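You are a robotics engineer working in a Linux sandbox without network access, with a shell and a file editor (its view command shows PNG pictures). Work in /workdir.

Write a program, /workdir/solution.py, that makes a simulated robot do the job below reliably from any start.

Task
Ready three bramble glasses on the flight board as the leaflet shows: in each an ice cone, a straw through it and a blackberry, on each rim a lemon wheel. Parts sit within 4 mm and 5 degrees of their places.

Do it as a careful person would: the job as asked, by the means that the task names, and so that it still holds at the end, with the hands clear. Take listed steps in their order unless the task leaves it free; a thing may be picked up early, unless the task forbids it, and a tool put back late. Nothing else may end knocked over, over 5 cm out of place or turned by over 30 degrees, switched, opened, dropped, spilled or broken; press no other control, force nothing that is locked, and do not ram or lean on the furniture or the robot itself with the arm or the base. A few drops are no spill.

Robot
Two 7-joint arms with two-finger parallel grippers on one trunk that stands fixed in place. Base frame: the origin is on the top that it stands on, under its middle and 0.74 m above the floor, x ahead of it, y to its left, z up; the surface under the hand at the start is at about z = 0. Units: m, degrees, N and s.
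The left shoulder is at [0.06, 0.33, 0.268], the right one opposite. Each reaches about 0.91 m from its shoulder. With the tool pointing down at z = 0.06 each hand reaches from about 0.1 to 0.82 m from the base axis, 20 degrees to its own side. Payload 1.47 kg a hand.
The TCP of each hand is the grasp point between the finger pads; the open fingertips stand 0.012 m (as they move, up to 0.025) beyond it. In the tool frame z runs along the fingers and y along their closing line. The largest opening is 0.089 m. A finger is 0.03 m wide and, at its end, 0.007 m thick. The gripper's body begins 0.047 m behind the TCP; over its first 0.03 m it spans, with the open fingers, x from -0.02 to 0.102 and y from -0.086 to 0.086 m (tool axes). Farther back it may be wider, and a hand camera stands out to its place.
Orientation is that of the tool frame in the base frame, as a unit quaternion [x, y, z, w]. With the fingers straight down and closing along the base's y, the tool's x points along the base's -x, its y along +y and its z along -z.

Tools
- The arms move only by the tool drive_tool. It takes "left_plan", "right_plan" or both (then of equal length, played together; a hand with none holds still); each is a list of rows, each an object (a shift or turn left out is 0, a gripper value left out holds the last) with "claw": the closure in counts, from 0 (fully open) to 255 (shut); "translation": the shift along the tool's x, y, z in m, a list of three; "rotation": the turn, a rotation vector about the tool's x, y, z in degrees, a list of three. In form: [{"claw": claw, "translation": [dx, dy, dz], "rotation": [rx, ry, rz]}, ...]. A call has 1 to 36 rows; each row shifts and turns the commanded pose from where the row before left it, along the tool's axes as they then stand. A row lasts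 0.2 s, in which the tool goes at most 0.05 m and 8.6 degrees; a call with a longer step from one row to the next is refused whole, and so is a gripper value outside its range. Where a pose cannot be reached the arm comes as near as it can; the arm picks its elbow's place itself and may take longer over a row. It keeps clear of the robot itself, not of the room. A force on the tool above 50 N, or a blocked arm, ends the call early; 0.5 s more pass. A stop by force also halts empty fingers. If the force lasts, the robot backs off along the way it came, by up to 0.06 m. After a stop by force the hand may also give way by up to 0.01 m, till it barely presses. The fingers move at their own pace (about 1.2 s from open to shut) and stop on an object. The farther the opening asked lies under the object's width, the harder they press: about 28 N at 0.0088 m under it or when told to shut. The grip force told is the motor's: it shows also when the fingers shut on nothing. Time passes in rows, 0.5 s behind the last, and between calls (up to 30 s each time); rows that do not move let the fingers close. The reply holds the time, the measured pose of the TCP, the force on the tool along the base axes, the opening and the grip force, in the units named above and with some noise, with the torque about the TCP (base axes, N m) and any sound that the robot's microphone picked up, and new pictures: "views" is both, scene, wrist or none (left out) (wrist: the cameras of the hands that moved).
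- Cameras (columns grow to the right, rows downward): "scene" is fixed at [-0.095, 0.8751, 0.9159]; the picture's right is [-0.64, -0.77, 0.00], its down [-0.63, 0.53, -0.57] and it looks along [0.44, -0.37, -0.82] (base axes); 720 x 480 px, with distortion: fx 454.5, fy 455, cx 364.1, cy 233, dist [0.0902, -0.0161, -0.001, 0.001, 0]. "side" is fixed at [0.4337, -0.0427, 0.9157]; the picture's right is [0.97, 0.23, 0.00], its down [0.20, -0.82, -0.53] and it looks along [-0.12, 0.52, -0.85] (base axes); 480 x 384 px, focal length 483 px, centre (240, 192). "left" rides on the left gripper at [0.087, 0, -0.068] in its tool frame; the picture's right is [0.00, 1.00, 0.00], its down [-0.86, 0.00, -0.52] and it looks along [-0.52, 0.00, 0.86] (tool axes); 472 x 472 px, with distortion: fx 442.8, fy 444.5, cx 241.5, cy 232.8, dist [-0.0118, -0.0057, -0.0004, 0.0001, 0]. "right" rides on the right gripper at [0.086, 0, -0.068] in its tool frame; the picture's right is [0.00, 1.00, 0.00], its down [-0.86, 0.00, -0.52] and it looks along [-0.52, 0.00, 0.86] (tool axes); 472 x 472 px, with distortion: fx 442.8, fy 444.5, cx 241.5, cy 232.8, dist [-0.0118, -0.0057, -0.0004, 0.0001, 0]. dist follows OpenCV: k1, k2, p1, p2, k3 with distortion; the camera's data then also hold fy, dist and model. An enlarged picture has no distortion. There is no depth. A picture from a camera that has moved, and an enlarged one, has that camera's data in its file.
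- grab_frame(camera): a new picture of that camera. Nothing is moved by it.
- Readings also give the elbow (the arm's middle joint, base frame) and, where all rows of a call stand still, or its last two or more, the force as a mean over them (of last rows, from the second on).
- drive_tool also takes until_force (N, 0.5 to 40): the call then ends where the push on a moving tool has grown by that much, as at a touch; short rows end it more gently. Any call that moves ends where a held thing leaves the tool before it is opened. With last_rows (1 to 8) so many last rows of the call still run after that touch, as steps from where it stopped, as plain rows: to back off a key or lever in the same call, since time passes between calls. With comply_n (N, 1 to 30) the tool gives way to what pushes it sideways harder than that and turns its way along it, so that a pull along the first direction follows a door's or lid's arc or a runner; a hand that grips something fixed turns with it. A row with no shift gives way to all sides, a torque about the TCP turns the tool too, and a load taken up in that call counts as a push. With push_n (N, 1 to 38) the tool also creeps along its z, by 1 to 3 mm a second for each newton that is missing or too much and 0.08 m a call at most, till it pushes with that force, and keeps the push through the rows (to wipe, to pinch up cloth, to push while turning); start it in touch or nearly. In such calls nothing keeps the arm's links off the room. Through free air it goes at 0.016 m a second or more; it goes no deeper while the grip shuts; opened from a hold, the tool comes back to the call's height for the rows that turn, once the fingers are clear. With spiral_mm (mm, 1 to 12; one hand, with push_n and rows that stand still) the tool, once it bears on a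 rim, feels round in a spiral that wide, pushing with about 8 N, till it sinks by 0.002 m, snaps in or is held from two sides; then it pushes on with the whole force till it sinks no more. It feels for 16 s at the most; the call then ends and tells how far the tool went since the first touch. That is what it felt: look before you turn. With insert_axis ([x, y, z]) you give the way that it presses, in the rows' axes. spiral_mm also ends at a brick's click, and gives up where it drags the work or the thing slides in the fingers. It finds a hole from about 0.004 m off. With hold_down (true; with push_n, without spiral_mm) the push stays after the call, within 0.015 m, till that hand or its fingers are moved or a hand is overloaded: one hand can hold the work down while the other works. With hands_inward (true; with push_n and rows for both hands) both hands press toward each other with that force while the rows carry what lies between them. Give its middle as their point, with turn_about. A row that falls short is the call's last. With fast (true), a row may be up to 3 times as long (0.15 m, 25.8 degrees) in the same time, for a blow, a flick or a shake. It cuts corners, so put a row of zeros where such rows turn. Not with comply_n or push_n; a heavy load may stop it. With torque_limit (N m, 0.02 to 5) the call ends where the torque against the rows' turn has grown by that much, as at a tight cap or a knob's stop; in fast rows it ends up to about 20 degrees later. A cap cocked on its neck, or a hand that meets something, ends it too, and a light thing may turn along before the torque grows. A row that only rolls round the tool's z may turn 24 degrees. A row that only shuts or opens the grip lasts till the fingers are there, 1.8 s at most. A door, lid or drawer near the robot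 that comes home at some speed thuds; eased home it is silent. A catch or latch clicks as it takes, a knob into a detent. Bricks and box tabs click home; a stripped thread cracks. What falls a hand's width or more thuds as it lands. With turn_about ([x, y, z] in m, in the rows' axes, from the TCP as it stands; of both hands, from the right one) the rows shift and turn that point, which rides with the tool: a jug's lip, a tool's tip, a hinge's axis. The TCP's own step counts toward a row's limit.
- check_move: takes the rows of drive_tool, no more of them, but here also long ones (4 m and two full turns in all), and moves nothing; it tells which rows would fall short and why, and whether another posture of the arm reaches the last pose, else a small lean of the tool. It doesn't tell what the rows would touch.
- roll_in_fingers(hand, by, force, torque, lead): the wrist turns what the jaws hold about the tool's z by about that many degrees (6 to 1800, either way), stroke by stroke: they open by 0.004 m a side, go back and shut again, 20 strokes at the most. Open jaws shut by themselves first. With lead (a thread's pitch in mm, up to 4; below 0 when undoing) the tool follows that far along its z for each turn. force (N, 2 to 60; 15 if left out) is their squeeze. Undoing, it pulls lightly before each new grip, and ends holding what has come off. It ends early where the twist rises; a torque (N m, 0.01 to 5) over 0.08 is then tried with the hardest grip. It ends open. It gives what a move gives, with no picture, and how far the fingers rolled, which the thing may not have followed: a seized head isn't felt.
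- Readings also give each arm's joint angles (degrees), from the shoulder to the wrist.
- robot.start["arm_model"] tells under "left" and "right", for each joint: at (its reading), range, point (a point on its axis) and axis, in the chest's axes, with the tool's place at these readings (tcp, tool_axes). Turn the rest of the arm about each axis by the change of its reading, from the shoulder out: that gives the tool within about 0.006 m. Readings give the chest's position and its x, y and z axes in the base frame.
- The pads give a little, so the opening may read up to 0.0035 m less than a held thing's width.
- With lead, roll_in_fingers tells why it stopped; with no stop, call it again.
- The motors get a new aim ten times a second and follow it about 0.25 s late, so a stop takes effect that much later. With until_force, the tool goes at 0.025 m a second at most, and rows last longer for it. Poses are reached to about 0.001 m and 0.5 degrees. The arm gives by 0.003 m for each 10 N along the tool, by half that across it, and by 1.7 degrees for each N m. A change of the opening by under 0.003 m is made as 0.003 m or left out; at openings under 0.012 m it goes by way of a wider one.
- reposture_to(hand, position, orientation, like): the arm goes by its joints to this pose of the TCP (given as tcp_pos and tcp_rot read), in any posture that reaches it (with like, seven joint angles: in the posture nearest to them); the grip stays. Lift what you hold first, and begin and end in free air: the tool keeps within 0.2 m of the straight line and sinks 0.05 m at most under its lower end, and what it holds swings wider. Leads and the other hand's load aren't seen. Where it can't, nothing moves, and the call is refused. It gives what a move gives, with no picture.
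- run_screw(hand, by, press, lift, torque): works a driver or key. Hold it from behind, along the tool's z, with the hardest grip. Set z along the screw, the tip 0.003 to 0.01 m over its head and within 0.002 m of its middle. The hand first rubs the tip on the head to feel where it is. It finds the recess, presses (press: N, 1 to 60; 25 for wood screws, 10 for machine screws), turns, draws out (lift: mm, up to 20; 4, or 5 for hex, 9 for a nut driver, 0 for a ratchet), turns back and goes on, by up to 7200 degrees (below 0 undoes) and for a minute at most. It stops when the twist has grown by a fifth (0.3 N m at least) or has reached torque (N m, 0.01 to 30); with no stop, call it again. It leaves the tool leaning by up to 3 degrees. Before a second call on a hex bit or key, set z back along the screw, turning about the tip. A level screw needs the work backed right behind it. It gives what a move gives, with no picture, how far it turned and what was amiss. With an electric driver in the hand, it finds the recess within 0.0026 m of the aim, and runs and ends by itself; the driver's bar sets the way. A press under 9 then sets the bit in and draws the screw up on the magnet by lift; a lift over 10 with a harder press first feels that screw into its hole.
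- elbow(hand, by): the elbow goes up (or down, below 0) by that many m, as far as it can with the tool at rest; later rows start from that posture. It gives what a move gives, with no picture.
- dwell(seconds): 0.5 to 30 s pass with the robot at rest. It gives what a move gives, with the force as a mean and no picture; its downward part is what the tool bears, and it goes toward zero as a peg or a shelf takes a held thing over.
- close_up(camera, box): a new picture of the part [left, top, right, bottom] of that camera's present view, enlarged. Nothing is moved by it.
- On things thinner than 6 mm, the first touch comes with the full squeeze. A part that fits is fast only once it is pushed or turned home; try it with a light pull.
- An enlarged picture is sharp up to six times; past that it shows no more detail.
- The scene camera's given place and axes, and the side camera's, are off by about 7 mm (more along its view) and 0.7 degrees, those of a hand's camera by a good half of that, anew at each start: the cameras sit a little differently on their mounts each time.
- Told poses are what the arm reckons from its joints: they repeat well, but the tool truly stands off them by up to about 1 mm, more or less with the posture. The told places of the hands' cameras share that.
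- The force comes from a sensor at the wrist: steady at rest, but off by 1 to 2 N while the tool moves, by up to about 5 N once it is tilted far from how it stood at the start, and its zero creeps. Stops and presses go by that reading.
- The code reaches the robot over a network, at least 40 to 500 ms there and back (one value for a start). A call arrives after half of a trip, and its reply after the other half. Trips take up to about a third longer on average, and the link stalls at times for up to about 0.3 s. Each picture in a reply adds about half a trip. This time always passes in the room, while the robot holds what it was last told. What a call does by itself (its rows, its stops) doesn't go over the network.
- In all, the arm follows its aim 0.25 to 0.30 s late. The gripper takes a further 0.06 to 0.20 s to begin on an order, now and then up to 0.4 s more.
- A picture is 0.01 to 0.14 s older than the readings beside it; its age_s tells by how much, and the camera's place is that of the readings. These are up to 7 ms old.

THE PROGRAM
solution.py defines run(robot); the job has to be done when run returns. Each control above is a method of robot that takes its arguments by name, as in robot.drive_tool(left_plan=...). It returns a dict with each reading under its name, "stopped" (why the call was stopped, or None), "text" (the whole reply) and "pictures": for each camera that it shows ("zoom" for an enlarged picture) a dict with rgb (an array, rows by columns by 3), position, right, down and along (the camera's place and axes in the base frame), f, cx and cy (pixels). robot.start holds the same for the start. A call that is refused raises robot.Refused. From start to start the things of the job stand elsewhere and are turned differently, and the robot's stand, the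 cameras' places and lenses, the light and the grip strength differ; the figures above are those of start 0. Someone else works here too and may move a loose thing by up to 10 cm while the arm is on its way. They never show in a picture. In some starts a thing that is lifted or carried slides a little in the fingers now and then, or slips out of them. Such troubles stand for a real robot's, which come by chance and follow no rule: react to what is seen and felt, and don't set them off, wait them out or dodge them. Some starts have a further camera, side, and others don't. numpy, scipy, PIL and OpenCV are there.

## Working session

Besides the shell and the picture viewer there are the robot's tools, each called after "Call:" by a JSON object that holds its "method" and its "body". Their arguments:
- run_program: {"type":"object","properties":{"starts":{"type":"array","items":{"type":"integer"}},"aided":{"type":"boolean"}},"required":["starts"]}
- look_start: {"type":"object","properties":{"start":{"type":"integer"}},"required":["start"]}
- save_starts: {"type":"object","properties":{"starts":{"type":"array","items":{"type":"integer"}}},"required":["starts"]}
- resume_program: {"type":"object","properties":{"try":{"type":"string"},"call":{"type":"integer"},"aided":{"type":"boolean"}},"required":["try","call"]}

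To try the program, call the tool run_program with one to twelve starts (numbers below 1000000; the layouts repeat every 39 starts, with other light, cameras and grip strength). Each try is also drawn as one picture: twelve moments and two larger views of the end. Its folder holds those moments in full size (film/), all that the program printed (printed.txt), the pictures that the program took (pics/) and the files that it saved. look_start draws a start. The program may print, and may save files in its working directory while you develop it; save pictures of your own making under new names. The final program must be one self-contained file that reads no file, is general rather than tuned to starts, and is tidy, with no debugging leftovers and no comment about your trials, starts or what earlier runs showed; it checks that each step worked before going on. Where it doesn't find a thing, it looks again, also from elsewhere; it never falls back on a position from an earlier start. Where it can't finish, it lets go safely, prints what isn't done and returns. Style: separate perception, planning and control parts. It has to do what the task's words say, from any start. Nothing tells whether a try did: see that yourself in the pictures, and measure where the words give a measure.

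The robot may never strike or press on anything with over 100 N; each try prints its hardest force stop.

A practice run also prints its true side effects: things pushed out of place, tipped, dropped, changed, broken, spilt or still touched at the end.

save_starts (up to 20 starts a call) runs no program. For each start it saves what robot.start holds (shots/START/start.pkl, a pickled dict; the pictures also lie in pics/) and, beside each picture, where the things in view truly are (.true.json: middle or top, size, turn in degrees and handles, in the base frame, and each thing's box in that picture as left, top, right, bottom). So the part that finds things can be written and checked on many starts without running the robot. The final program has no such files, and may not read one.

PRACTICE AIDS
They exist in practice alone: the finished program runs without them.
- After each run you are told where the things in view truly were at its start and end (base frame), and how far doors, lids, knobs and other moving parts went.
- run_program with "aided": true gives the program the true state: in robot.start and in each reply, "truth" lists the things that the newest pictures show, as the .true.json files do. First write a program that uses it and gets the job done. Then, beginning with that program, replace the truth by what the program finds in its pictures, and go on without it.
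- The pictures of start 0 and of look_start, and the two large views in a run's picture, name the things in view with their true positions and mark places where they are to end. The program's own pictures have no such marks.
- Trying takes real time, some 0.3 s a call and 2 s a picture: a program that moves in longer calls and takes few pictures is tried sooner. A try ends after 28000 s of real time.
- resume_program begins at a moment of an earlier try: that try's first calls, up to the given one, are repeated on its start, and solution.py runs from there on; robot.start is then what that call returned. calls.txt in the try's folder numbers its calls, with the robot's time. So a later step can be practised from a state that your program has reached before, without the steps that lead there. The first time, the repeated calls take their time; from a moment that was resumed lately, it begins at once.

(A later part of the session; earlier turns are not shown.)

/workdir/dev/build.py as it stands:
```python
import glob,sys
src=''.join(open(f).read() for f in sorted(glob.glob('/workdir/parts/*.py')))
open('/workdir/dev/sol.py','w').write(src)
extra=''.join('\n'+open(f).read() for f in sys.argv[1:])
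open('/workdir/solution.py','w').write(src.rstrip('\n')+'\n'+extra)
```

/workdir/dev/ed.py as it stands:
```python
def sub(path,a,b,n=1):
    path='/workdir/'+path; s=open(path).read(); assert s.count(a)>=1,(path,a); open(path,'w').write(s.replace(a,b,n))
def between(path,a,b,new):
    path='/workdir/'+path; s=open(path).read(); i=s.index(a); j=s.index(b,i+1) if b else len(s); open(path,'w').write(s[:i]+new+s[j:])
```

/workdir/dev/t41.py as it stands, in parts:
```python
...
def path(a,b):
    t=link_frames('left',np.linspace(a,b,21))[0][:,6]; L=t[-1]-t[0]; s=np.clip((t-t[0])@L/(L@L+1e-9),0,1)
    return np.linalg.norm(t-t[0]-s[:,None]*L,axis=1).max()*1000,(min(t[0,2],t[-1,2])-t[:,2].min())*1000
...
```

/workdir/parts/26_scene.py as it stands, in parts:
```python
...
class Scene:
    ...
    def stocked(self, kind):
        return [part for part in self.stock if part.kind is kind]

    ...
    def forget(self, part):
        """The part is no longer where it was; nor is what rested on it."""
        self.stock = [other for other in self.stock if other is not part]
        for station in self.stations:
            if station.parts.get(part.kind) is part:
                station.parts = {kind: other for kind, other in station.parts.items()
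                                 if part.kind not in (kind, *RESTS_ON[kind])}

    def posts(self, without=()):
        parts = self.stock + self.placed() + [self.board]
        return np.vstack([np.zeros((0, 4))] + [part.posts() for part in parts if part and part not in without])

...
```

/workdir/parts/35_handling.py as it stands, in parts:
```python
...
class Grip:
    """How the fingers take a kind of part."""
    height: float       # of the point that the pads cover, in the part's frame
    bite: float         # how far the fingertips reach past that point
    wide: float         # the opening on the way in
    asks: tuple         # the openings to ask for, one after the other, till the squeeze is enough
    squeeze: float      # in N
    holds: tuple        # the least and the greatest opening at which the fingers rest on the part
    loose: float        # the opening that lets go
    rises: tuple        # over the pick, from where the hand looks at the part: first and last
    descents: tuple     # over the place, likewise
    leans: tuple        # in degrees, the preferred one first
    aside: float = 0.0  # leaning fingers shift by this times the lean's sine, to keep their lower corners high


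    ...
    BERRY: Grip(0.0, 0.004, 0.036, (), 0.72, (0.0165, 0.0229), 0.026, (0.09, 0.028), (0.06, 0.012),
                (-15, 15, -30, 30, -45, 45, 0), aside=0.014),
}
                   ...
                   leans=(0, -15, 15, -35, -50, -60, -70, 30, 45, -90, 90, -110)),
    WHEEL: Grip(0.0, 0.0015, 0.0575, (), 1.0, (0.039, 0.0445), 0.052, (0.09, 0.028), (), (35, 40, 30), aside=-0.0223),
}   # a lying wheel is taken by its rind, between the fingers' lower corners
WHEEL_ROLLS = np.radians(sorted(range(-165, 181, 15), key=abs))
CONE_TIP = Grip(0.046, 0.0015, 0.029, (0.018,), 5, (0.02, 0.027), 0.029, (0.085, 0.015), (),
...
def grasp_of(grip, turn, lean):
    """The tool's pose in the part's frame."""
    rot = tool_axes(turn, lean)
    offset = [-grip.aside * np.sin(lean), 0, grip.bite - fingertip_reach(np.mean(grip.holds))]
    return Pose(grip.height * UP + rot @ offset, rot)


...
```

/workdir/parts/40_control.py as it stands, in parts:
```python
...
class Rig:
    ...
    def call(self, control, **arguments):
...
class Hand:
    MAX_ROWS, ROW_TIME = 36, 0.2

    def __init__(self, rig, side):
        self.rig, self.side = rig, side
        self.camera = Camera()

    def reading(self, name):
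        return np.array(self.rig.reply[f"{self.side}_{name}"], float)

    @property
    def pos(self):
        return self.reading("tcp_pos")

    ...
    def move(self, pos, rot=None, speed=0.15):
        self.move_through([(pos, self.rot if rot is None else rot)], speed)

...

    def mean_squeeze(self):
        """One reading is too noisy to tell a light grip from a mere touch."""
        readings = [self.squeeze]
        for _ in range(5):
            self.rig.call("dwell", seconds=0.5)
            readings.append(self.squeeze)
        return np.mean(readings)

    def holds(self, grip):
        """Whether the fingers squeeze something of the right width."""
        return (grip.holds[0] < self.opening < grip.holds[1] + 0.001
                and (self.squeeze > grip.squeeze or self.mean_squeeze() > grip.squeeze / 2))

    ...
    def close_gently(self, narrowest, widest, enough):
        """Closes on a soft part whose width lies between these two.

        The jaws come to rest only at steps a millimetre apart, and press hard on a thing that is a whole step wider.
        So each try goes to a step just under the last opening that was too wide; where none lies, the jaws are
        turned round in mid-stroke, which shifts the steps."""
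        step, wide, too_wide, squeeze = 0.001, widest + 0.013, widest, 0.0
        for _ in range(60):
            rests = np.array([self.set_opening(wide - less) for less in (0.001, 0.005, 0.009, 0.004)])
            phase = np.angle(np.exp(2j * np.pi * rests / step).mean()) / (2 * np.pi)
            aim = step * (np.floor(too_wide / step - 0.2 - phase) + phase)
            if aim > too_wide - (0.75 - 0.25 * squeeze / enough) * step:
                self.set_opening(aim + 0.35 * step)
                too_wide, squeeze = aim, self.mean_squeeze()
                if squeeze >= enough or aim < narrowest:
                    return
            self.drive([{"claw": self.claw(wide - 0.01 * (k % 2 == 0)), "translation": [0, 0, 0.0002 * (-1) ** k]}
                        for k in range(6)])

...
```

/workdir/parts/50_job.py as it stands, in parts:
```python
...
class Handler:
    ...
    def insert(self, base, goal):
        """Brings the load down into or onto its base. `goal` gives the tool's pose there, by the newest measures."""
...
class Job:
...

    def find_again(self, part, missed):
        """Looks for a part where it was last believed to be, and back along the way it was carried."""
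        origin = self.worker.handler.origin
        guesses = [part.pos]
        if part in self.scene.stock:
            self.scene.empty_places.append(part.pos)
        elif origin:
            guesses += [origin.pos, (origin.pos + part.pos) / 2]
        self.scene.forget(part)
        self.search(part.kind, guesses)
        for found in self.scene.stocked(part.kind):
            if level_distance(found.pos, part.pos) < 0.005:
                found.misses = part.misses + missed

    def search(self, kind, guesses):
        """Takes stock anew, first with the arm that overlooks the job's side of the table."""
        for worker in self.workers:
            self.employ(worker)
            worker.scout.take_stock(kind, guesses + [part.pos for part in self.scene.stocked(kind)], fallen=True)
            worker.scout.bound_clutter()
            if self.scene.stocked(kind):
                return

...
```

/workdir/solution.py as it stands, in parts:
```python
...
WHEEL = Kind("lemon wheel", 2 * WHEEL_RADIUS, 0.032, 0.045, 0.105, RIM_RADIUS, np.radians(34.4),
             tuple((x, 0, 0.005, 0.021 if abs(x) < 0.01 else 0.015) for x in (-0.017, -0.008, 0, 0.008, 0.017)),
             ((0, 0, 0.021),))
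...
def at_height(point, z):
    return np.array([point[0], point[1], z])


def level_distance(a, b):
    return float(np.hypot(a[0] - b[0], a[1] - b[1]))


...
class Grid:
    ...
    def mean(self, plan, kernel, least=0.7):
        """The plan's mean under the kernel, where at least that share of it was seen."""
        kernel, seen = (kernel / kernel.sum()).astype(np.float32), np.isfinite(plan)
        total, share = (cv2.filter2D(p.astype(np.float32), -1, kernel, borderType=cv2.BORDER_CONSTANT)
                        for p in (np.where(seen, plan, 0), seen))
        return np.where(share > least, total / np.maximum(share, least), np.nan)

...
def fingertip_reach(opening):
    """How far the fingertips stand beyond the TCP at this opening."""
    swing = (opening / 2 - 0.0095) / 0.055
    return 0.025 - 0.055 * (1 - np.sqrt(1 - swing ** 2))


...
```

```bash
cd /workdir && cat parts/26_scene.py && sed -n 35,367p parts/30_planning.py
```

```text
# ======================================================================================
# Perception: what is believed about the scene
# ======================================================================================

class Station:
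    """One seat of the board, with the parts that have been put there."""

    def __init__(self, board, index):
        self.board, self.index, self.parts = board, index, {}

    @property
    def seat(self):
        return self.board.pose.apply([self.index * SEAT_PITCH, 0, 0])

    def awaits(self, kind):
        """Whether a part of this kind is still to be placed or checked, has its support, and supports nothing."""
        return (not (kind in self.parts and self.parts[kind].checked) and all(k in self.parts for k in RESTS_ON[kind])
                and not any(kind in RESTS_ON[k] for k in self.parts))

    def base(self, kind):
        """The part that receives one of this kind."""
        return self.board if kind is GLASS else self.parts[CONE if kind is STRAW else GLASS]

    def receivers(self, kind):
        """What the fingers may come close to when they work on a part of this kind here."""
        return [self.parts.get(GLASS), self.parts.get(CONE) if kind in (STRAW, BERRY) else None]

    def axis(self, kind):
        """A point on the axis round which a part of this kind is placed."""
        return self.seat if kind is GLASS else self.base(kind).pos


class Scene:
    """What is believed about the room and the job's things."""

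    def __init__(self):
        self.room = Room()
        self.board = None
        self.surveyed = None    # the board's pose as it was measured along with a camera's errors
        self.direction = 0.0    # the leaflet's long axis, from the board's; the board looks the same from both ends
        self.stations = []
        self.stock = []         # the parts that are not on the board
        self.empty_places = []  # where a part was believed to be, and was not

    def set_board(self, board):
        self.board = board
        self.stations = sorted((Station(board, index) for index in (-1, 0, 1)),
                               key=lambda station: level_distance(station.seat, SHOULDER["left"]))

    def see_board(self, pose):
        """The survey of the board is more exact than a passing look, as long as the board stays where it was.

        If it was moved, what stands on it has gone along."""
        first = self.surveyed
        stayed = level_distance(pose.pos, first.pos) < 0.004 and abs(wrap(pose.yaw - first.yaw)) < 0.025
        change = (first if stayed else pose) @ self.board.pose.inverse()
        for part in self.placed() + [self.board]:
            part.pose = change @ part.pose

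    @property
    def yaw(self):
        return self.board.pose.yaw + self.direction

    def target(self, kind, station):
        """Where a part of this kind is wanted now.

        A falling berry wedges the cone aside, and can be let down but not raised: till it is in, the cone leads."""
        axis = station.axis(kind)
        if kind is CONE and BERRY not in station.parts:
            axis = axis + cone_lead(self.yaw)
        elif kind is GLASS:
            axis = axis - GLASS_LAG * heading(self.yaw + BERRY.bearing)
        return Target(kind, axis, self.yaw)

    def misfit(self, part, station):
        """How far a placed part is from its place, as a shift and as an angle."""
        place = self.target(part.kind, station).poses()[0]
        turn = abs(wrap(part.pose.yaw - place.yaw, np.pi)) if part.kind is WHEEL else 0.0
        return part.pos - place.pos, max(part.pose.tilt, turn)

    def placed(self, kind=None):
        return [part for station in self.stations for part in station.parts.values() if kind in (None, part.kind)]

    def stocked(self, kind):
        return [part for part in self.stock if part.kind is kind]

    def hiding(self, part):
        """The placed parts that can hide this one. A glass's wall bends the light too much for what is inside it."""
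        return [other for other in self.placed()
                if other is not part and (other.kind is not GLASS or part.kind in (BOARD, CONE, BERRY))]

    def forget(self, part):
        """The part is no longer where it was; nor is what rested on it."""
        self.stock = [other for other in self.stock if other is not part]
        for station in self.stations:
            if station.parts.get(part.kind) is part:
                station.parts = {kind: other for kind, other in station.parts.items()
                                 if part.kind not in (kind, *RESTS_ON[kind])}

    def posts(self, without=()):
        parts = self.stock + self.placed() + [self.board]
        return np.vstack([np.zeros((0, 4))] + [part.posts() for part in parts if part and part not in without])

    def obstacles(self, part, station):
        """The posts to keep clear of in taking the part, and those in putting it in its place at the station."""
        placing = self.posts([part] + station.receivers(part.kind))
        return placing if level_distance(part.pos, station.seat) < RIM_RADIUS + 0.005 else self.posts([part]), placing

    def clearing(self, part, lying=False):
        """A few roomy places on the bare table where the part could stand, or lie. A straw cannot stand."""
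        places, posts, chosen = self.room.clearings(), self.posts([part]), []
        leeway = (np.linalg.norm(places[:, None] - posts[:, :2], axis=2) - posts[:, 2]).min(1)
        reach = np.linalg.norm(places - SHOULDER["left"][:2], axis=1)
        merit = np.minimum(np.minimum(leeway, self.room.wall_y - places[:, 1]), 0.16) - 0.3 * np.abs(reach - 0.42)
        for k in np.argsort(-merit):
            roomy = leeway[k] > 0.04 + part.kind.height / 2
            if roomy and len(chosen) < 6 and all(level_distance(places[k], other) > 0.08 for other in chosen):
                chosen.append(places[k])
        _, tilt, height = RESTS[part.kind][0] if lying or part.kind is STRAW else (2, 0, part.kind.height / 2)
        tilts = WHEEL_ROLLS if part.kind is WHEEL else [np.radians(tilt)]
        return Spots(part.kind, [Pose(at_height(place, height), rot_z(yaw) @ rot_y(tilt))
                                 for place, yaw, tilt in product(chosen, np.arange(8) * np.pi / 4, tilts)])


def fingertip_reach(opening):
    """How far the fingertips stand beyond the TCP at this opening."""
    swing = (opening / 2 - 0.0095) / 0.055
    return 0.025 - 0.055 * (1 - np.sqrt(1 - swing ** 2))


def hand_balls(opening):
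    """Balls (x, y, z, radius in the tool frame) that cover the hand at this opening."""
    half, tip, share = opening / 2, fingertip_reach(opening), opening / FULL_OPENING
    joint = np.array([0, half + 0.012, tip - 0.048])
    knuckle = np.array([0, 0.048 + 0.032 * share, -0.039 - 0.031 * share ** 1.3])
    finger = ([[x, half + 0.0035, tip - 0.005, 0.005] for x in (-0.011, 0, 0.011)]
              + [[x, half + 0.006, tip - d, 0.008] for x in (-0.008, 0.008) for d in (0.018, 0.032)]
              + [[*joint, 0.014], [*(joint + knuckle) / 2, 0.011], [*knuckle, 0.011]]
              + [[x, y, -0.058, 0.012] for x in (-0.009, 0.017) for y in (0.007, 0.024, 0.042)]
              + [[0.004, 0.026, -0.072, 0.026], [0, 0.02, -0.105, 0.034], [0, 0.012, -0.14, 0.038]])
    middle = [[0.004, 0, -0.071, 0.025], [-0.043, 0, -0.092, 0.021], [-0.043, 0, -0.11, 0.021],
              [0.091, 0, -0.083, 0.02], [0.05, 0, -0.115, 0.011], [0.068, 0, -0.104, 0.011]]
    return np.vstack([finger, np.array(finger) * [1, -1, 1, 1], middle])


def link_frames(side, q):
    """Origins (..., 7, 3) and axes (..., 7, 3, 3) of the links; the last is the tool."""
    q = np.asarray(q) * JOINT_SIGN[side]
    axes, r = [], np.eye(3)
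    for k in range(7):
        r = r @ (rot_y(q[..., k]) if k % 2 else rot_z(q[..., k] + np.pi * (k == 6)))
        axes.append(r)
    shoulder = np.broadcast_to(SHOULDER[side], q.shape[:-1] + (3,))
    elbow = shoulder + axes[2] @ UPPER_ARM
    wrist = elbow + axes[3] @ FOREARM
    tcp = wrist + axes[5] @ WRIST_TO_TCP
    return np.stack([shoulder] * 3 + [elbow, wrist, wrist, tcp], -2), np.stack(axes, -3)


def postures(side, pos, rot):
    """Joint angles (n, 7) that put the tool at this pose, one set for each few degrees of wrist roll."""
    q7 = np.radians(np.arange(-168.0, 169.0, 4.0))
    r6 = rot @ rot_z(-q7 - np.pi)
    reach = pos - r6 @ WRIST_TO_TCP - SHOULDER[side]
    a, b = np.linalg.norm(UPPER_ARM), np.linalg.norm(FOREARM)
    found = []
    with np.errstate(invalid="ignore"):
        q4 = (np.arccos(((reach ** 2).sum(1) - a * a - b * b) / (2 * a * b))
              + np.arctan2(UPPER_ARM[0], UPPER_ARM[2]) - np.arctan2(FOREARM[0], FOREARM[2]))
        d4 = rot_y(-q4) @ UPPER_ARM + FOREARM
        d6 = np.einsum("nji,nj->ni", r6, reach)
        spread = np.arccos(d4[:, 2] / np.hypot(d6[:, 0], d6[:, 2]))
        for q6 in -np.arctan2(d6[:, 0], d6[:, 2]) + np.array([spread, -spread]):
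            d5 = np.einsum("nij,nj->ni", rot_y(q6), d6)
            q5 = np.arctan2(0, d4[:, 0]) - bearing(d5)
            r3 = r6 @ rot_y(-q6) @ rot_z(-q5) @ rot_y(-q4)
            for s in (1, -1):
                q1 = np.arctan2(s * r3[:, 1, 2], s * r3[:, 0, 2])
                q2 = s * np.arccos(np.clip(r3[:, 2, 2], -1, 1))
                q3 = np.arctan2(s * r3[:, 2, 1], -s * r3[:, 2, 0])
                found.append(np.stack([q1, q2, q3, q4, wrap(q5), wrap(q6), q7], 1))
    q = np.concatenate(found) * JOINT_SIGN[side]
    return q[joint_margin(q) > 0]


def joint_margin(q):
    return np.minimum(q - JOINT_LOW, JOINT_HIGH - q).min(-1)


def jacobians(side, origins, axes):
    """How the tool shifts and turns with each joint (n, 7, 6), for these link frames."""
    joint_axes = np.stack([axes[:, k, :, 2 - k % 2] for k in range(7)], 1) * JOINT_SIGN[side][:, None]
    return np.concatenate([np.cross(joint_axes, origins[:, 6:] - origins), joint_axes], 2)


def posture_to_ask(side, q):
    """The posture to ask the robot for, such that its pull toward the rest brings it to q."""
    free = np.linalg.svd(jacobians(side, *link_frames(side, q[None]))[0])[0][:, 6]
    return np.clip(q - REST_PULL * free * (free @ (JOINT_REST - q)), JOINT_LOW, JOINT_HIGH)


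def follow(side, q, pos, rot, steps):
    """Postures (steps, n, 7) that the arm's own control takes along straight lines to the poses."""
    origins, axes = link_frames(side, q)
    start, turn = origins[:, 6], rotvec_of(rot @ axes[:, 6].swapaxes(1, 2))
    first, path = axes[:, 6], []
    for share in np.arange(1, steps + 1) / steps:
        for _ in range(2):
            origins, axes = link_frames(side, q)
            jacobian = jacobians(side, origins, axes)
            error = np.hstack([start + share * (pos - start) - origins[:, 6],
                               rotvec_of(matrix_of(share * turn) @ first @ axes[:, 6].swapaxes(1, 2))])
            normal = jacobian.swapaxes(1, 2) @ jacobian + 1e-6 * np.eye(6)
            q = q + (jacobian @ np.linalg.solve(normal, error[..., None]))[..., 0]
        path.append(q)


def follow_through(side, q, poses):
    """The postures (n, 7) that the arm's own control takes from q through the poses."""
    path = [q]
    for pos, rot in poses:
        path += list(follow(side, path[-1][None], pos[None], rot[None], 6)[:, 0])


def arm_balls(side, q, hand):
    """Centres (n, k, 3) and radii (k) of the balls of the arm and of `hand` in postures q (n, 7)."""
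    origins, axes = link_frames(side, q)
    links = origins[:, ARM_LINKS] + np.einsum("nkij,kj->nki", axes[:, ARM_LINKS], ARM_BALLS[:, 1:4] * MIRROR[side])
    tool = origins[:, 6:] + hand[:, :3] @ axes[:, 6].swapaxes(1, 2)
    return np.concatenate([links, tool], 1), np.r_[ARM_BALLS[:, 4], hand[:, 3]]


def ball_gaps(centres, radii, others, other_radii):
    """The least gap (n) between two sets of balls."""
    square = ((centres ** 2).sum(-1)[..., None] + (others ** 2).sum(-1)[..., None, :]
              - 2 * centres @ others.swapaxes(-1, -2))
    return (np.sqrt(np.maximum(square, 0)) - radii[:, None] - other_radii).min((-1, -2))


def post_gaps(centres, radii, posts):
    """The least gap (n) between balls and upright cylinders (x, y, radius, top) that stand on the table."""
    out = np.hypot(centres[..., 0, None] - posts[:, 0], centres[..., 1, None] - posts[:, 1]) - posts[:, 2]
    over = centres[..., 2, None] - posts[:, 3]
    gap = np.hypot(np.maximum(out, 0), np.maximum(over, 0)) + np.minimum(np.maximum(out, over), 0)
    return (gap.min(-1) - radii).min(-1)


@dataclass
class Space:
    """What one arm has to keep clear of."""
    side: str
    room: "Room"
    posts: np.ndarray       # the job's things, as upright cylinders
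    other_arm: np.ndarray   # balls

    def room_gap(self, centres, radii):
        gap = self.room.gap(centres, radii)
        return np.minimum(gap, post_gaps(centres, radii, self.posts)) if len(self.posts) else gap

    def hand_gap(self, pos, rot, hand):
        """Clearance (n) of the hand alone at tool poses (n, 3), (n, 3, 3)."""
        centres = pos[:, None] + hand[:, :3] @ rot.swapaxes(1, 2)
        return np.minimum(self.room_gap(centres, hand[:, 3]), self.column_gap(centres, hand[:, 3]) - 0.014)

    def column_gap(self, centres, radii):
        return post_gaps(centres, radii, np.array([[*s[:2], COLUMN_RADIUS, COLUMN_TOP] for s in SHOULDER.values()]))

    def gap(self, q, hand, links_only=False):
        """Clearance (n) of the whole arm in postures (n, 7); `links_only` leaves out hand against room."""
        centres, radii = arm_balls(self.side, q, hand)
        link = np.r_[ARM_LINKS, np.full(len(hand), 6)]
        heights = link_frames(self.side, q)[0][..., 2]

        def pick(mask):
            return centres[:, mask], radii[mask]

        wall = self.room.wall_y - (centres[..., 1] + radii)[:, link <= 3].max(1) - 0.045
        column = self.column_gap(*pick((link >= 3) & (link < 6))) + 0.004
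        if links_only:      # near a column, rows swing the elbow outward; without room for that, a posture is tight
            wall = np.maximum(wall - np.clip(8 * (0.04 - column), 0, 0.1), np.minimum(wall, 0.0005))
        gaps = [wall, column, self.room_gap(*pick(link < 6)) - 0.012,
                self.column_gap(*pick(link == 6)) - 0.014,
                ball_gaps(*pick(link >= 2), MAST_BALLS[:, :3], MAST_BALLS[:, 3]) - 0.01,
                ball_gaps(*pick(link >= 2), self.other_arm[:, :3], self.other_arm[:, 3]) - 0.034,
                ball_gaps(*pick((link == 4) | (link == 5)), *pick(link <= 2)) + 0.002,
                ball_gaps(*pick(link == 6), *pick(link <= 2)) - 0.037,
                ball_gaps(*pick(link == 6), *pick(link == 3)),
                joint_margin(q) * 0.15 - 0.006,
                MOST_RISE - (heights[:, 4] - heights[:, 3])]
        if not links_only:
            gaps.append(self.room_gap(*pick(link == 6)))
        return np.min(gaps, 0)


@dataclass
class Stand:
    """A way to work at one place: the tool's axes and its places from above down to the work."""
    rot: np.ndarray
    path: list
    cost: float = 0.0
    posture: np.ndarray = None  # at the path's first place
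    note: object = None


def tightness(gap):
    """The cost of a clearance."""
    return np.where(gap > 0, 4 * np.exp(-np.maximum(gap, 0) / 0.008), np.inf)


def awkwardness(side, q, now):
    """The cost of postures: far from the present one, or far from elbow up."""
    elbow = link_frames(side, q)[0][:, 3]
    return (0.12 * np.abs(q - now).max(1) + 0.04 * np.abs(q - now).sum(1) + 0.1 * q[:, 2] ** 2
            + 0.05 * q[:, 4] ** 2 + 3 * np.maximum(0.45 - elbow[:, 2], 0) + 0.4 * np.maximum(q[:, 6] ** 2 - 6, 0))


def best_stands(space, stands, hand, now, count=4):
    """The stands that the arm can take, each with its best posture and cost, the cheapest first."""
    side, seeds, owner = space.side, [], []
    for k, stand in enumerate(stands):
        places = np.concatenate([np.linspace(a, b, 5) for a, b in zip(stand.path, stand.path[1:] or stand.path)])
        stand.cost += float(tightness(space.hand_gap(places, np.array([stand.rot]), hand).min()))
        q = postures(side, stand.path[-1], stand.rot) if np.isfinite(stand.cost) else []
        if len(q):
            seeds.append(q)
            owner += [k] * len(q)
    if not seeds:
        return []
    q, owner = np.concatenate(seeds), np.array(owner)
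    base = np.array([s.cost for s in stands])
    order = np.argsort(base[owner] + awkwardness(side, q, now))
    kept, costs = [], []
    for chunk in np.array_split(order, len(order) // 400 + 1):
        gap = space.gap(q[chunk], hand, links_only=True)
        kept += list(chunk[gap > 0])
        costs += list((base[owner[chunk]] + awkwardness(side, q[chunk], now) + tightness(gap))[gap > 0])
        if np.sum(np.array(costs) < base[owner[chunk[-1]]] + awkwardness(side, q[chunk[-1:]], now)[0] + 0.3) > 120:
            break
    if not kept:
        return []
    kept = np.array(kept)[np.argsort(costs)[:160]]
    q, owner = q[kept], owner[kept]
    gap = space.gap(q, hand, links_only=True)
    rot = np.array([stands[k].rot for k in owner])
    for i in range(len(stands[0].path) - 2, -1, -1):
        place = np.array([stands[k].path[i] for k in owner])
        path = follow(side, q, place, rot, 6)
        for through in path[1::2]:
            gap = np.minimum(gap, space.gap(through, hand, links_only=True))
        jump = np.abs(np.diff(np.concatenate([q[None], path]), axis=0)).max((0, 2))
        q = path[-1]
        gap[(jump > 0.35) | (np.linalg.norm(link_frames(side, q)[0][:, 6] - place, axis=1) > 0.001)] = -1
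    cost = base[owner] + awkwardness(side, q, now) + tightness(gap)
    chosen = {}
    for i in np.argsort(cost):
        if np.isfinite(cost[i]) and owner[i] not in chosen and len(chosen) < count:
            stand = stands[owner[i]]
            chosen[owner[i]] = Stand(stand.rot, stand.path, float(cost[i]), q[i], stand.note)
    return list(chosen.values())


def tilts(side, q, upright):
    """How far from the vertical the tool-frame direction `upright` points in postures q (n, 7)."""
    return np.arccos(np.clip((link_frames(side, q)[1][:, 6] @ upright)[:, 2], -1, 1))


def levelled(side, q, upright):
    """The postures near q (n, 7) that have the TCP at the same place and `upright` vertical."""
    origins, axes = link_frames(side, q)
    turn = np.cross(axes[:, 6] @ upright, UP) / np.sinc(tilts(side, q, upright) / np.pi)[:, None]
    return follow(side, q, origins[:, 6], matrix_of(turn) @ axes[:, 6], 5)[-1]


def plan_route(space, start, goal, hand, upright=None):
    """Postures to pass through from start to goal (the last one), straight in the joints; None if none is found.

    With `upright`, that direction of the tool frame keeps near the vertical all the way."""
    ends = np.array([start, goal])
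    end_gaps = space.gap(ends, hand)
    most_tilt = None if upright is None else CARRY_TILT + tilts(space.side, ends, upright).max()

    def way(a, b):
        if upright is None or tilts(space.side, np.linspace(a, b, 12), upright).max() < most_tilt / 2:
            return [b]
        between = np.linspace(a, b, int(np.abs(b - a).max() / 0.7) + 3)[1:-1]
        return list(levelled(space.side, between, upright)) + [b]

    def clear(a, b, margin):
        stops = [a] + way(a, b)
        q = np.concatenate([np.linspace(c, d, int(np.abs(d - c).max() / 0.04) + 2) for c, d in zip(stops, stops[1:])])
        if upright is not None and tilts(space.side, q, upright).max() > most_tilt:
            return False
        to_ends = np.abs(q[:, None] - ends).max(2)
        need = np.minimum(margin, (end_gaps - 0.003 + 0.02 * to_ends).min(1))
        coarse = slice(None, None, 5)
        return (space.gap(q[coarse], hand) > need[coarse]).all() and (space.gap(q, hand) > need).all()

    def shortened(route, margin):
        out, i = [], 0
        while i < len(route) - 1:
            j = next(j for j in range(len(route) - 1, i, -1) if j == i + 1 or clear(route[i], route[j], margin))
            out += way(route[i], route[j])
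            i = j
        return out

    rng = np.random.default_rng(0)
    origins, axes = link_frames(space.side, ends)
    raised = [follow(space.side, ends, origins[:, 6] + rise * UP, axes[:, 6], 6)[-1] for rise in (0.06, 0.14)]
    for margin in (0.025, 0.012):
        for via in [[]] + [[r[0]] for r in raised] + [[r[1]] for r in raised] + [list(r) for r in raised]:
            route = [start] + via + [goal]
            if all(clear(a, b, margin) for a, b in zip(route, route[1:])):
                return shortened(route, margin)
        trees = [[(start, None)], [(goal, None)]]
        for attempt in range(300):
            spread = 0.25 + attempt / 250
            samples = start + rng.uniform(-0.1, 1.1, (24, 1)) * (goal - start) + rng.normal(0, spread, (24, 7))
            samples = samples[link_frames(space.side, samples)[1][:, 6, 2, 2] < -0.6]
            if upright is not None and len(samples):
                samples = levelled(space.side, samples, upright)
            if len(samples):
                samples = samples[space.gap(samples, hand) > margin + 0.005]
            if not len(samples):
                continue
            joined = []
            for tree in trees:
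                near = np.argsort([np.linalg.norm(node - samples[0]) for node, _ in tree])[:2]
                parent = next((i for i in near if clear(tree[i][0], samples[0], margin)), None)
                if parent is not None:
                    tree.append((samples[0], parent))
                    joined.append(tree)
            if len(joined) == 2:
                halves = []
                for tree in trees:
                    half, i = [], len(tree) - 1
                    while i is not None:
                        half.append(tree[i][0])
                        i = tree[i][1]
                    halves.append(half)
                return shortened(halves[0][::-1] + halves[1][1:], margin)
    return None


def hops(side, start, goal):
    """A straight joint move cut into pieces over which the tool keeps near a straight line."""
    for count in range(1, 9):
        q = np.linspace(start, goal, 8 * count + 1)
        tcp = link_frames(side, q)[0][:, 6]
        pieces = [tcp[8 * k:8 * k + 9] for k in range(count)]
        if all(np.linalg.norm(p - np.linspace(p[0], p[-1], 9), axis=1).max() < 0.09
               and p[:, 2].min() > min(p[0, 2], p[-1, 2]) - 0.025 for p in pieces):
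            break
    return list(q[8::8])
```

```bash
cd /workdir && python3 - <<'E'
import glob,re,collections
C=collections.Counter(); n=0
for f in sorted(glob.glob('runs/0[5-8]*/log.txt')):
    T=open(f).read().split('\n')
    if not any('== ' in l for l in T): continue
    n+=1; cur=''
    for l in T:
        if l[5:7]=='==': cur=l[8:].split(' t=')[0]
        if 'board again' in l or 'board moved' in l: print(f[5:-8],cur,re.sub(r'\s+',' ',l))
        if 'SETBACK in take Missing' in l: C[' '.join(cur.split()[:-1])]+=1
        if 'limit at' in l or 'blocked' in l: print('STOP',f[5:-8],cur,re.sub(r'\s+',' ',l)[:130])
print(n,C)
E
grep -n "class Part" -A45 parts/*.py | cut -d- -f3- | head -70
```

```text
STOP 050_start34 ice cone -1  259 !! drive_tool stopped in row 13 (left hand): the arm was blocked (upper arm on something outside); the commanded pose is now 
STOP 050_start34 ice cone -1  259 SETBACK in travel Setback the left hand was stopped: stopped in row 13 (left hand): the arm was blocked (upper arm on somethi
STOP 050_start34 ice cone -1  261 !! reposture_to stopped (left hand): the arm was blocked; the commanded pose is now the measured one [] [ 69.3 104.4 424. ]
STOP 050_start34 ice cone -1  261 SETBACK in travel Setback the left arm was stopped: stopped (left hand): the arm was blocked; the commanded pose is now the m
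STOP 050_start34 ice cone -1  264 !! reposture_to stopped (left hand): the arm was blocked (upper arm on something outside); the commanded pose is now the meas
STOP 050_start34 ice cone -1  264 SETBACK in travel Setback the left arm was stopped: stopped (left hand): the arm was blocked (upper arm on something outside)
STOP 050_start34 lemon wheel -1  648 !! reposture_to stopped (left hand): the arm was blocked (forearm on something outside); the commanded pose is now the measur
STOP 050_start34 lemon wheel -1  648 SETBACK in travel Setback the left arm was stopped: stopped (left hand): the arm was blocked (forearm on something outside); 
STOP 050_start34 lemon wheel -1  648 SETBACK in put Setback the left arm was stopped: stopped (left hand): the arm was blocked (forearm on something outside); the
STOP 052_start34 lemon wheel 0  692 !! reposture_to stopped (left hand): the arm was blocked (upper arm on something outside); the commanded pose is now the meas
STOP 052_start34 lemon wheel 0  692 SETBACK in travel Setback the left arm was stopped: stopped (left hand): the arm was blocked (upper arm on something outside)
STOP 052_start34 lemon wheel 0  692 SETBACK in take Setback the left arm was stopped: stopped (left hand): the arm was blocked (upper arm on something outside); 
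STOP 052_start34 blackberry -1  839 !! reposture_to stopped (left hand): the arm was blocked (upper arm on something outside); the commanded pose is now the meas
STOP 052_start34 blackberry -1  839 SETBACK in travel Setback the left arm was stopped: stopped (left hand): the arm was blocked (upper arm on something outside)
STOP 052_start34 blackberry -1  839 SETBACK in put Setback the left arm was stopped: stopped (left hand): the arm was blocked (upper arm on something outside); t
STOP 052_start34 blackberry -1  892 !! reposture_to stopped (left hand): the arm was blocked (upper arm on something outside); the commanded pose is now the meas
STOP 052_start34 blackberry -1  892 SETBACK in travel Setback the left arm was stopped: stopped (left hand): the arm was blocked (upper arm on something outside)
STOP 052_start34 blackberry -1  892 SETBACK in put Setback the left arm was stopped: stopped (left hand): the arm was blocked (upper arm on something outside); t
STOP 052_start34 blackberry -1  939 !! reposture_to stopped (left hand): the arm was blocked (upper arm on something outside); the commanded pose is now the meas
STOP 052_start34 blackberry -1  939 SETBACK in travel Setback the left arm was stopped: stopped (left hand): the arm was blocked (upper arm on something outside)
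STOP 052_start34 blackberry -1  939 SETBACK in put Setback the left arm was stopped: stopped (left hand): the arm was blocked (upper arm on something outside); t
STOP 052_start34 blackberry -1  979 !! drive_tool stopped in row 4 (left hand): the arm was blocked (upper arm on something outside); the commanded pose is now t
STOP 052_start34 blackberry -1  979 SETBACK in move Setback the left hand was stopped: stopped in row 4 (left hand): the arm was blocked (upper arm on something 
STOP 052_start34 blackberry -1  979 SETBACK in put Setback the left hand was stopped: stopped in row 4 (left hand): the arm was blocked (upper arm on something o
STOP 055_start34 lemon wheel -1  847 !! reposture_to stopped (left hand): the arm was blocked (upper arm on something outside); the commanded pose is now the meas
STOP 055_start34 lemon wheel -1  847 SETBACK in travel Setback the left arm was stopped: stopped (left hand): the arm was blocked (upper arm on something outside)
STOP 055_start34 blackberry -1 1418 !! reposture_to stopped (left hand): the arm was blocked (upper arm on something outside); the commanded pose is now the meas
STOP 055_start34 blackberry -1 1418 SETBACK in travel Setback the left arm was stopped: stopped (left hand): the arm was blocked (upper arm on something outside)
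STOP 055_start34 review 1883 !! reposture_to stopped (left hand): the arm was blocked (upper arm on something outside); the commanded pose is now the meas
STOP 055_start34 review 1883 SETBACK in travel Setback the left arm was stopped: stopped (left hand): the arm was blocked (upper arm on something outside)
STOP 057_start73 blackberry -1 1145 !! reposture_to stopped (left hand): the arm was blocked (upper arm on something outside); the commanded pose is now the meas
STOP 057_start73 blackberry -1 1145 SETBACK in travel Setback the left arm was stopped: stopped (left hand): the arm was blocked (upper arm on something outside)
STOP 057_start73 blackberry -1 1145 SETBACK in put Setback the left arm was stopped: stopped (left hand): the arm was blocked (upper arm on something outside); t
STOP 057_start73 blackberry -1 1145 SETBACK in bring Setback the left arm was stopped: stopped (left hand): the arm was blocked (upper arm on something outside);
STOP 057_start73 blackberry -1 1182 !! reposture_to stopped (left hand): the arm was blocked (upper arm on something outside); the commanded pose is now the meas
STOP 057_start73 blackberry -1 1182 SETBACK in travel Setback the left arm was stopped: stopped (left hand): the arm was blocked (upper arm on something outside)
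STOP 057_start73 blackberry -1 1182 SETBACK in put Setback the left arm was stopped: stopped (left hand): the arm was blocked (upper arm on something outside); t
STOP 057_start73 blackberry -1 1182 SETBACK in bring Setback the left arm was stopped: stopped (left hand): the arm was blocked (upper arm on something outside);
STOP 057_start73 review 1458 !! reposture_to stopped (left hand): the arm was blocked; the commanded pose is now the measured one [] [205.4 12.7 371.8]
STOP 057_start73 review 1458 SETBACK in travel Setback the left arm was stopped: stopped (left hand): the arm was blocked; the commanded pose is now the m
STOP 059_start73 blackberry -1  884 !! reposture_to stopped (left hand): the arm was blocked (upper arm on something outside); the commanded pose is now the meas
STOP 059_start73 blackberry -1  884 SETBACK in travel Setback the left arm was stopped: stopped (left hand): the arm was blocked (upper arm on something outside)
STOP 059_start73 blackberry -1  884 SETBACK in put Setback the left arm was stopped: stopped (left hand): the arm was blocked (upper arm on something outside); t
STOP 059_start73 blackberry -1  884 SETBACK in bring Setback the left arm was stopped: stopped (left hand): the arm was blocked (upper arm on something outside);
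STOP 059_start73 blackberry -1 1014 !! drive_tool stopped in row 4 (left hand): the arm was blocked (upper arm on something outside); the commanded pose is now t
STOP 059_start73 blackberry -1 1014 SETBACK in move Setback the left hand was stopped: stopped in row 4 (left hand): the arm was blocked (upper arm on something 
STOP 059_start73 blackberry -1 1014 SETBACK in insert Setback the left hand was stopped: stopped in row 4 (left hand): the arm was blocked (upper arm on somethin
STOP 059_start73 blackberry -1 1014 SETBACK in put Setback the left hand was stopped: stopped in row 4 (left hand): the arm was blocked (upper arm on something o
STOP 059_start73 blackberry -1 1014 SETBACK in bring Setback the left hand was stopped: stopped in row 4 (left hand): the arm was blocked (upper arm on something
STOP 059_start73 blackberry -1 1158 !! reposture_to stopped (left hand): the arm was blocked (upper arm on something outside); the commanded pose is now the meas
STOP 059_start73 blackberry -1 1158 SETBACK in travel Setback the left arm was stopped: stopped (left hand): the arm was blocked (upper arm on something outside)
STOP 059_start73 blackberry -1 1158 SETBACK in put Setback the left arm was stopped: stopped (left hand): the arm was blocked (upper arm on something outside); t
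STOP 059_start73 blackberry -1 1158 SETBACK in bring Setback the left arm was stopped: stopped (left hand): the arm was blocked (upper arm on something outside);
STOP 059_start73 blackberry -1 1213 !! reposture_to stopped (left hand): the arm was blocked (upper arm on something outside); the commanded pose is now the meas
STOP 059_start73 blackberry -1 1213 SETBACK in travel Setback the left arm was stopped: stopped (left hand): the arm was blocked (upper arm on something outside)
STOP 059_start73 blackberry -1 1213 SETBACK in set_down Setback the left arm was stopped: stopped (left hand): the arm was blocked (upper arm on something outsid
STOP 059_start73 ice cone -1 2187 !! reposture_to stopped (left hand): the arm was blocked (upper arm on something outside); the commanded pose is now the meas
STOP 059_start73 ice cone -1 2187 SETBACK in travel Setback the left arm was stopped: stopped (left hand): the arm was blocked (upper arm on something outside)
STOP 059_start73 ice cone -1 2189 !! reposture_to stopped (left hand): the arm was blocked; the commanded pose is now the measured one [] [ 70.8 77.9 422.2]
STOP 059_start73 ice cone -1 2189 SETBACK in travel Setback the left arm was stopped: stopped (left hand): the arm was blocked; the commanded pose is now the m
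STOP 059_start73 lemon wheel 0 2290 !! reposture_to stopped (left hand): the arm was blocked; the commanded pose is now the measured one [] [105.3 181.8 286.2]
STOP 059_start73 lemon wheel 0 2290 SETBACK in travel Setback the left arm was stopped: stopped (left hand): the arm was blocked; the commanded pose is now the m
073_start32 glass 0  203 !! board moved [-0.8 -3. 0. ] -0.3
073_start32 glass 0  217 !! board moved [1.1 2. 0. ] 0.5
073_start32 glass 0  239 !! board moved [-0.3 -0.2 0. ] 0.2
073_start32 glass 0  243 !! board moved [-0.5 0.1 0. ] 0.1
073_start32 glass -1  267 !! board moved [-1.4 0.6 0. ] -0.1
073_start32 glass -1  281 !! board moved [2.1 0.3 0. ] 0.3
073_start32 glass -1  301 !! board moved [-0.2 0.3 0. ] -0.2
073_start32 glass -1  324 !! board moved [ 0.3 -0.6 0. ] 0.0
073_start32 glass -1  328 !! board moved [-0.1 0.1 0. ] -0.0
STOP 080_start110 lemon wheel 1  702 !! drive_tool stopped in row 2 (left hand): the arm was blocked (forearm on something outside); the commanded pose is now the
STOP 080_start110 lemon wheel 1  710 !! drive_tool stopped in row 3 (left hand): the arm was blocked (forearm on something outside); the commanded pose is now the
STOP 080_start110 lemon wheel 1  710 SETBACK in move Setback the left hand was stopped: stopped in row 3 (left hand): the arm was blocked (forearm on something ou
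STOP 080_start110 lemon wheel 1  710 SETBACK in insert Setback the left hand was stopped: stopped in row 3 (left hand): the arm was blocked (forearm on something 
STOP 080_start110 lemon wheel 1  710 SETBACK in put Setback the left hand was stopped: stopped in row 3 (left hand): the arm was blocked (forearm on something out
STOP 080_start110 lemon wheel 1  710 SETBACK in bring Setback the left hand was stopped: stopped in row 3 (left hand): the arm was blocked (forearm on something o
STOP 080_start110 lemon wheel 1  754 !! drive_tool stopped in row 2 (left hand): the arm was blocked (forearm on something outside); the commanded pose is now the
STOP 080_start110 lemon wheel 1  764 !! drive_tool stopped in row 1 (left hand): the arm was blocked (forearm on something outside); the commanded pose is now the
STOP 080_start110 lemon wheel 1  815 !! drive_tool stopped in row 2 (left hand): the arm was blocked (forearm on something outside); the commanded pose is now the
STOP 080_start110 lemon wheel 1  818 !! drive_tool stopped in row 3 (left hand): the arm was blocked (forearm on something outside); the commanded pose is now the
STOP 080_start110 lemon wheel 1  818 SETBACK in move Setback the left hand was stopped: stopped in row 3 (left hand): the arm was blocked (forearm on something ou
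STOP 080_start110 lemon wheel 1  818 SETBACK in insert Setback the left hand was stopped: stopped in row 3 (left hand): the arm was blocked (forearm on something 
STOP 080_start110 lemon wheel 1  818 SETBACK in put Setback the left hand was stopped: stopped in row 3 (left hand): the arm was blocked (forearm on something out
STOP 080_start110 lemon wheel 1  818 SETBACK in bring Setback the left hand was stopped: stopped in row 3 (left hand): the arm was blocked (forearm on something o
STOP 080_start110 lemon wheel 1  863 !! drive_tool stopped in row 12 (left hand): the arm was blocked (forearm on something outside); the commanded pose is now th
94 Counter({'blackberry': 17, 'ice cone': 11, 'glass': 8})
parts/10_geometry.py:100:class Part:
    kind: Kind
    pose: Pose
    felt: bool = False      # of a cone: whether a flat is known to face along its x
    checked: bool = False   # whether it was seen to be in its place
    misses: int = 0         # how often the fingers have gone for it in vain
    baffled: list = field(default_factory=list)     # the sides whose arms have found no way with it

    @property
    def pos(self):
        return self.pose.pos

    @property
    def upright(self):
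        return self.pose.tilt < LEANING

    @property
    def lying(self):
        """A wheel that has rolled on its edge does not lie."""
        return abs(self.pose.rot[2, 1]) > np.sin(LYING) if self.kind is WHEEL else self.pose.tilt > LYING

    def balls(self):
        shape = np.array(self.kind.balls)
        return np.c_[self.pose.apply(shape[:, [0, 0, 1]] * [1, 0, 1]), shape[:, 2]]

    def posts(self):
        if not self.upright:
            balls = self.balls()
            return np.c_[balls[:, :2], balls[:, 3], balls[:, 2] + balls[:, 3]]
        shape = np.array(self.kind.posts)
        tops = self.pose.apply(shape[:, [0, 1, 3]])
        return np.c_[tops[:, :2], shape[:, 2], tops[:, 2]]
```

```bash
cd /workdir && cp -r parts parts_bak_083 && python3 - <<'E'
import sys; sys.path.insert(0,'dev')
from ed import *
f='parts/35_handling.py'
sub(f,"    aside: float = 0.0  # leaning fingers shift by this times the lean's sine, to keep their lower corners high\n",
      "    aside: tuple = (0, 0, 0)    # how far fingers that lean by 15, 30 and 45 degrees shift their lower corners away\n")
sub(f,"(-15, 15, -30, 30, -45, 45, 0), aside=0.014),","(-15, 15, -30, 30, -45, 45, 0), aside=(0.0067, 0.01, 0.0105)),")
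sub(f,"    WHEEL: Grip(0.0, 0.0015, 0.0575, (), 1.0, (0.039, 0.0445), 0.052, (0.09, 0.028), (), (35, 40, 30), aside=-0.0223),\n",
      "    WHEEL: Grip(0.0, 0.0015, 0.0575, (), 1.0, (0.039, 0.0445), 0.052, (0.09, 0.028), (), (35, 40, 30),\n                aside=(-0.0058, -0.0112, -0.0159)),\n")
sub(f,"    offset = [-grip.aside * np.sin(lean), 0, grip.bite - fingertip_reach(np.mean(grip.holds))]\n",
      "    aside = np.sign(lean) * np.interp(abs(lean), np.radians([0, 15, 30, 45]), (0, *grip.aside))\n    offset = [-aside, 0, grip.bite - fingertip_reach(np.mean(grip.holds))]\n")
f='parts/40_control.py'
between(f,"    def mean_squeeze(self):","    def holds(self",'''    def mean_squeeze(self, level):
        """One reading is too noisy to tell a light grip from a mere touch; the nearer the level, the more are taken."""
        readings = [self.squeeze]
        for count in range(2, 17):
            self.rig.call("dwell", seconds=0.5)
            readings.append(self.squeeze)
            if count >= 6 and abs(np.mean(readings) - level) > 2 * self.SQUEEZE_NOISE / np.sqrt(count):
                break
        return np.mean(readings)

''')
sub(f,"    MAX_ROWS, ROW_TIME = 36, 0.2\n","    MAX_ROWS, ROW_TIME = 36, 0.2\n    SQUEEZE_NOISE = 0.3     # in N\n")
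sub(f,"self.mean_squeeze() > grip.squeeze / 2))","self.mean_squeeze(grip.squeeze / 2) > grip.squeeze / 2))")
sub(f,"aim, self.mean_squeeze()","aim, self.mean_squeeze(enough)")
f='parts/26_scene.py'
sub(f,'''    """What is believed about the room and the job's things."""
''','''    """What is believed about the room and the job's things."""
    FARTHEST_MOVE = 0.1     # of a loose thing, by someone else
''')
sub(f,"        self.empty_places = []  # where a part was believed to be, and was not\n",
      "        self.empty_places = []  # where a part was believed to be, and was not\n        self.strayed = []       # parts that are being looked for, and may stand anywhere near where they were\n")
sub(f,'''        return np.vstack([np.zeros((0, 4))] + [part.posts() for part in parts if part and part not in without])
''','''        return np.vstack([np.zeros((0, 4))] + [part.posts() for part in parts if part and part not in without]
                         + [part.posts() + [0, 0, self.FARTHEST_MOVE, 0] for part in self.strayed])
''')
f='parts/50_job.py'
between(f,"    def find_again(self, part, missed):","    def search(self",'''    def find_again(self, part, missed):
        """Looks for a part where it was last believed to be, and back along the way it was carried."""
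        scene, hand, origin = self.scene, self.worker.hand, self.worker.handler.origin
        guesses = [part.pos]
        if part in scene.stock:     # it may have been moved right next to the hand
            hand.move(at_height(hand.pos, max(hand.pos[2], part.posts()[:, 3].max() + 0.07)), speed=0.1)
            scene.empty_places.append(part.pos)
            scene.strayed = [part]
        elif origin:
            guesses += [origin.pos, (origin.pos + part.pos) / 2]
        scene.forget(part)
        try:
            self.search(part.kind, guesses)
        finally:
            scene.strayed = []
        for found in scene.stocked(part.kind):
            if level_distance(found.pos, part.pos) < 0.005:
                found.misses = part.misses + missed

''')
E
python3 dev/build.py && awk 'length>120' solution.py; cat dev/plantest.py | head -40; cat dev/slip.py
```

```text
import sys,time,os; os.chdir('/workdir'); sys.path.insert(0,'dev')
import sol; from sol import *; from lay import truth; import pickle
NAMES={'serving glass':GLASS,'ice cone':CONE,'purple straw':STRAW,'lemon wheel':WHEEL,'garnish blackberry':BERRY}
rng=np.random.default_rng(int(os.environ.get('SEED',0)))
def room_of(T,r):
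    cy=np.mean([t['centre'][1] for t in T['ice cone']]); r.wall_y=cy+.71
    fx=max(max(t['centre'][0] for t in T['lemon wheel']),max(t['centre'][0] for t in T['garnish blackberry']))+.05
    r.back_x=fx+.17; r.free_x[:]=r.back_x; r.free_x[(r.YS>cy+.04)&(r.YS<cy+.48)]=fx; r.free_x[r.YS<cy-.2]=fx
    X,Y=np.meshgrid(r.XS,r.YS,indexing='ij'); ok=(X<np.interp(Y,r.YS,r.free_x))&(Y<r.wall_y)
    for n,rad in (('ice cone',.05),('purple straw',.035),('lemon wheel',.04),('garnish blackberry',.04),('serving glass',.04)):
        for t in T[n]: ok&=np.hypot(X-t['centre'][0],Y-t['centre'][1])>rad
    b=T['flight board'][0]; a=np.radians(b['yaw']); u,v=X-b['centre'][0],Y-b['centre'][1]
    ok&=(np.abs(u*np.cos(a)+v*np.sin(a))>.165)|(np.abs(v*np.cos(a)-u*np.sin(a))>.055); r.bare=.005*ndimage.distance_transform_edt(ok)
    r.clutter_y=min(t['centre'][1] for t in T['purple straw'])-.06
class FH(Hand):
    def __init__(s,rig,side): s.side=side; s.camera=Camera(); s.q=np.radians(rig.reply[side+'_joint angles']); s.o=FULL_OPENING
    pos=property(lambda s:link_frames(s.side,s.q)[0][6]); rot=property(lambda s:link_frames(s.side,s.q)[1][6]); posture=property(lambda s:s.q); opening=property(lambda s:s.o)
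    def reposture(s,q): s.q=q
    def can_reach(s,p): return True
    def move(s,pos,rot=None,speed=0):
        s.q=follow(s.side,s.q[None],pos[None],(s.rot if rot is None else rot)[None],4)[-1,0]
        if joint_margin(s.q)<0: EV.append('LIMIT')
    def settle_finely(s,p,r,d): s.move(p,r)
    def settle_to_pinch(s,p,r): s.move(p,r)
    def feel_toward(s,p,*a): s.move(p); return False
    def set_opening(s,o): s.o=o; return o
    def view(s): return V(s.pose)
class V:
    def __init__(s,t): s.tool=t
    def among(s,p): return s
FH.squeeze=property(lambda s:0); sol.Hand=FH
Handler.sight=lambda *a:True; Handler.learn_skew=lambda *a:None
def sl(s,v):
    s.held=Pose(s.held.pos+rng.normal(0,.0004,3),s.held.rot); s.load.pose=v.tool@s.held
Handler.sight_load=sl
def close(s,g): s.hand.o=np.mean(g.holds); return True
Handler.close=close
def lower(s,t): s.hand.move(t.pos,t.rot); EV.append('%s%d'%(s.hand.side[0],round(np.degrees(np.arcsin(-t.rot[2,0]))))); return True
Handler.lower=lower
sol.fit_gripped=lambda p,v:Fit(p.pose,1,1,[]); sol.flat_of=lambda t,w,l:(EV.append('f30') if l>.3 else 0,rng.uniform(-.26,.26))[1]

DROP={STRAW:(1,3),WHEEL:(1,3),BERRY:(1,)}
_put=Handler.put; G['puts']=Counter()
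def put(self,station):
    k=self.load.kind; G['puts'][k]+=1; hand=self.hand
    if G['puts'][k] in DROP.get(k,()):
        rng=np.random.default_rng(int(hand.pos[0]*1e5)); p=hand.pos; d=at_height(station.seat-p,0); d*=rng.uniform(.15,.4)
        q=at_height(p,max(p[2],{STRAW:.31,CONE:.24,GLASS:.22}.get(k,.21)))
        rows=hand.rows_through([(q,hand.rot),(q+d,hand.rot)],.12); rows[-3]['claw']=Hand.claw(self.grip.wide)
        say('DROP test',k.name,mm(q+d)); hand.drive(rows+[{}]*8); raise Dropped
    return _put(self,station)
Handler.put=put
```

```bash
cd /workdir && (timeout 500 python3 dev/plantest.py 34 32 10 0 5 > dev/p1.txt 2>&1 &) ; timeout 500 python3 dev/plantest.py 26 35 36 33 7 > dev/p2.txt 2>&1; sleep 20; cut -c1-260 dev/p1.txt dev/p2.txt
```

```text
34 | l-30 l15 l0 | l30 l-15 l0 | l15 l15 l15 | l0 l0 l-15 | l0 l0 l0 129s
32 | l-30 l0 l0 | l0 l0 l0 | r0 r0 r0 | r0 r0 r0 | r45 r0 r0 62s
10 | l-15 l-42 l0 | l0 l0 l0 | l0 l15 l15 | l0 l-15 l-15 | l0 l0 l0 46s
26 | l-30 l0 l0 | l15 l0 l0 | l15 l15 r0 | r0 r0 r0 | r45 TWOFLATS r0 r0 45s
35 | l-30 l30 l-30 | l-15 l0 l0 | l15 l0 l0 | l15 l0 l0 | l45 l45 l0 36s
36 | l-15 l0 l0 | l-15 l0 l0 | l0 l0 l0 | l0 l0 l0 | l45 l0 l0 44s
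33 | l0 l-30 l-42 | l0 l0 l0 | l15 r0 r0 | r0 r0 r0 | r0 r0 r0 59s
7 | l-15 l0 l0 | l15 l0 l0 | l0 l0 l0 | l-15 l0 l0 | l-1 l0 l0 43s
```

```bash
cd /workdir && pkill -f plantest; python3 dev/build.py dev/debug.py
```

```text
(no output)
```

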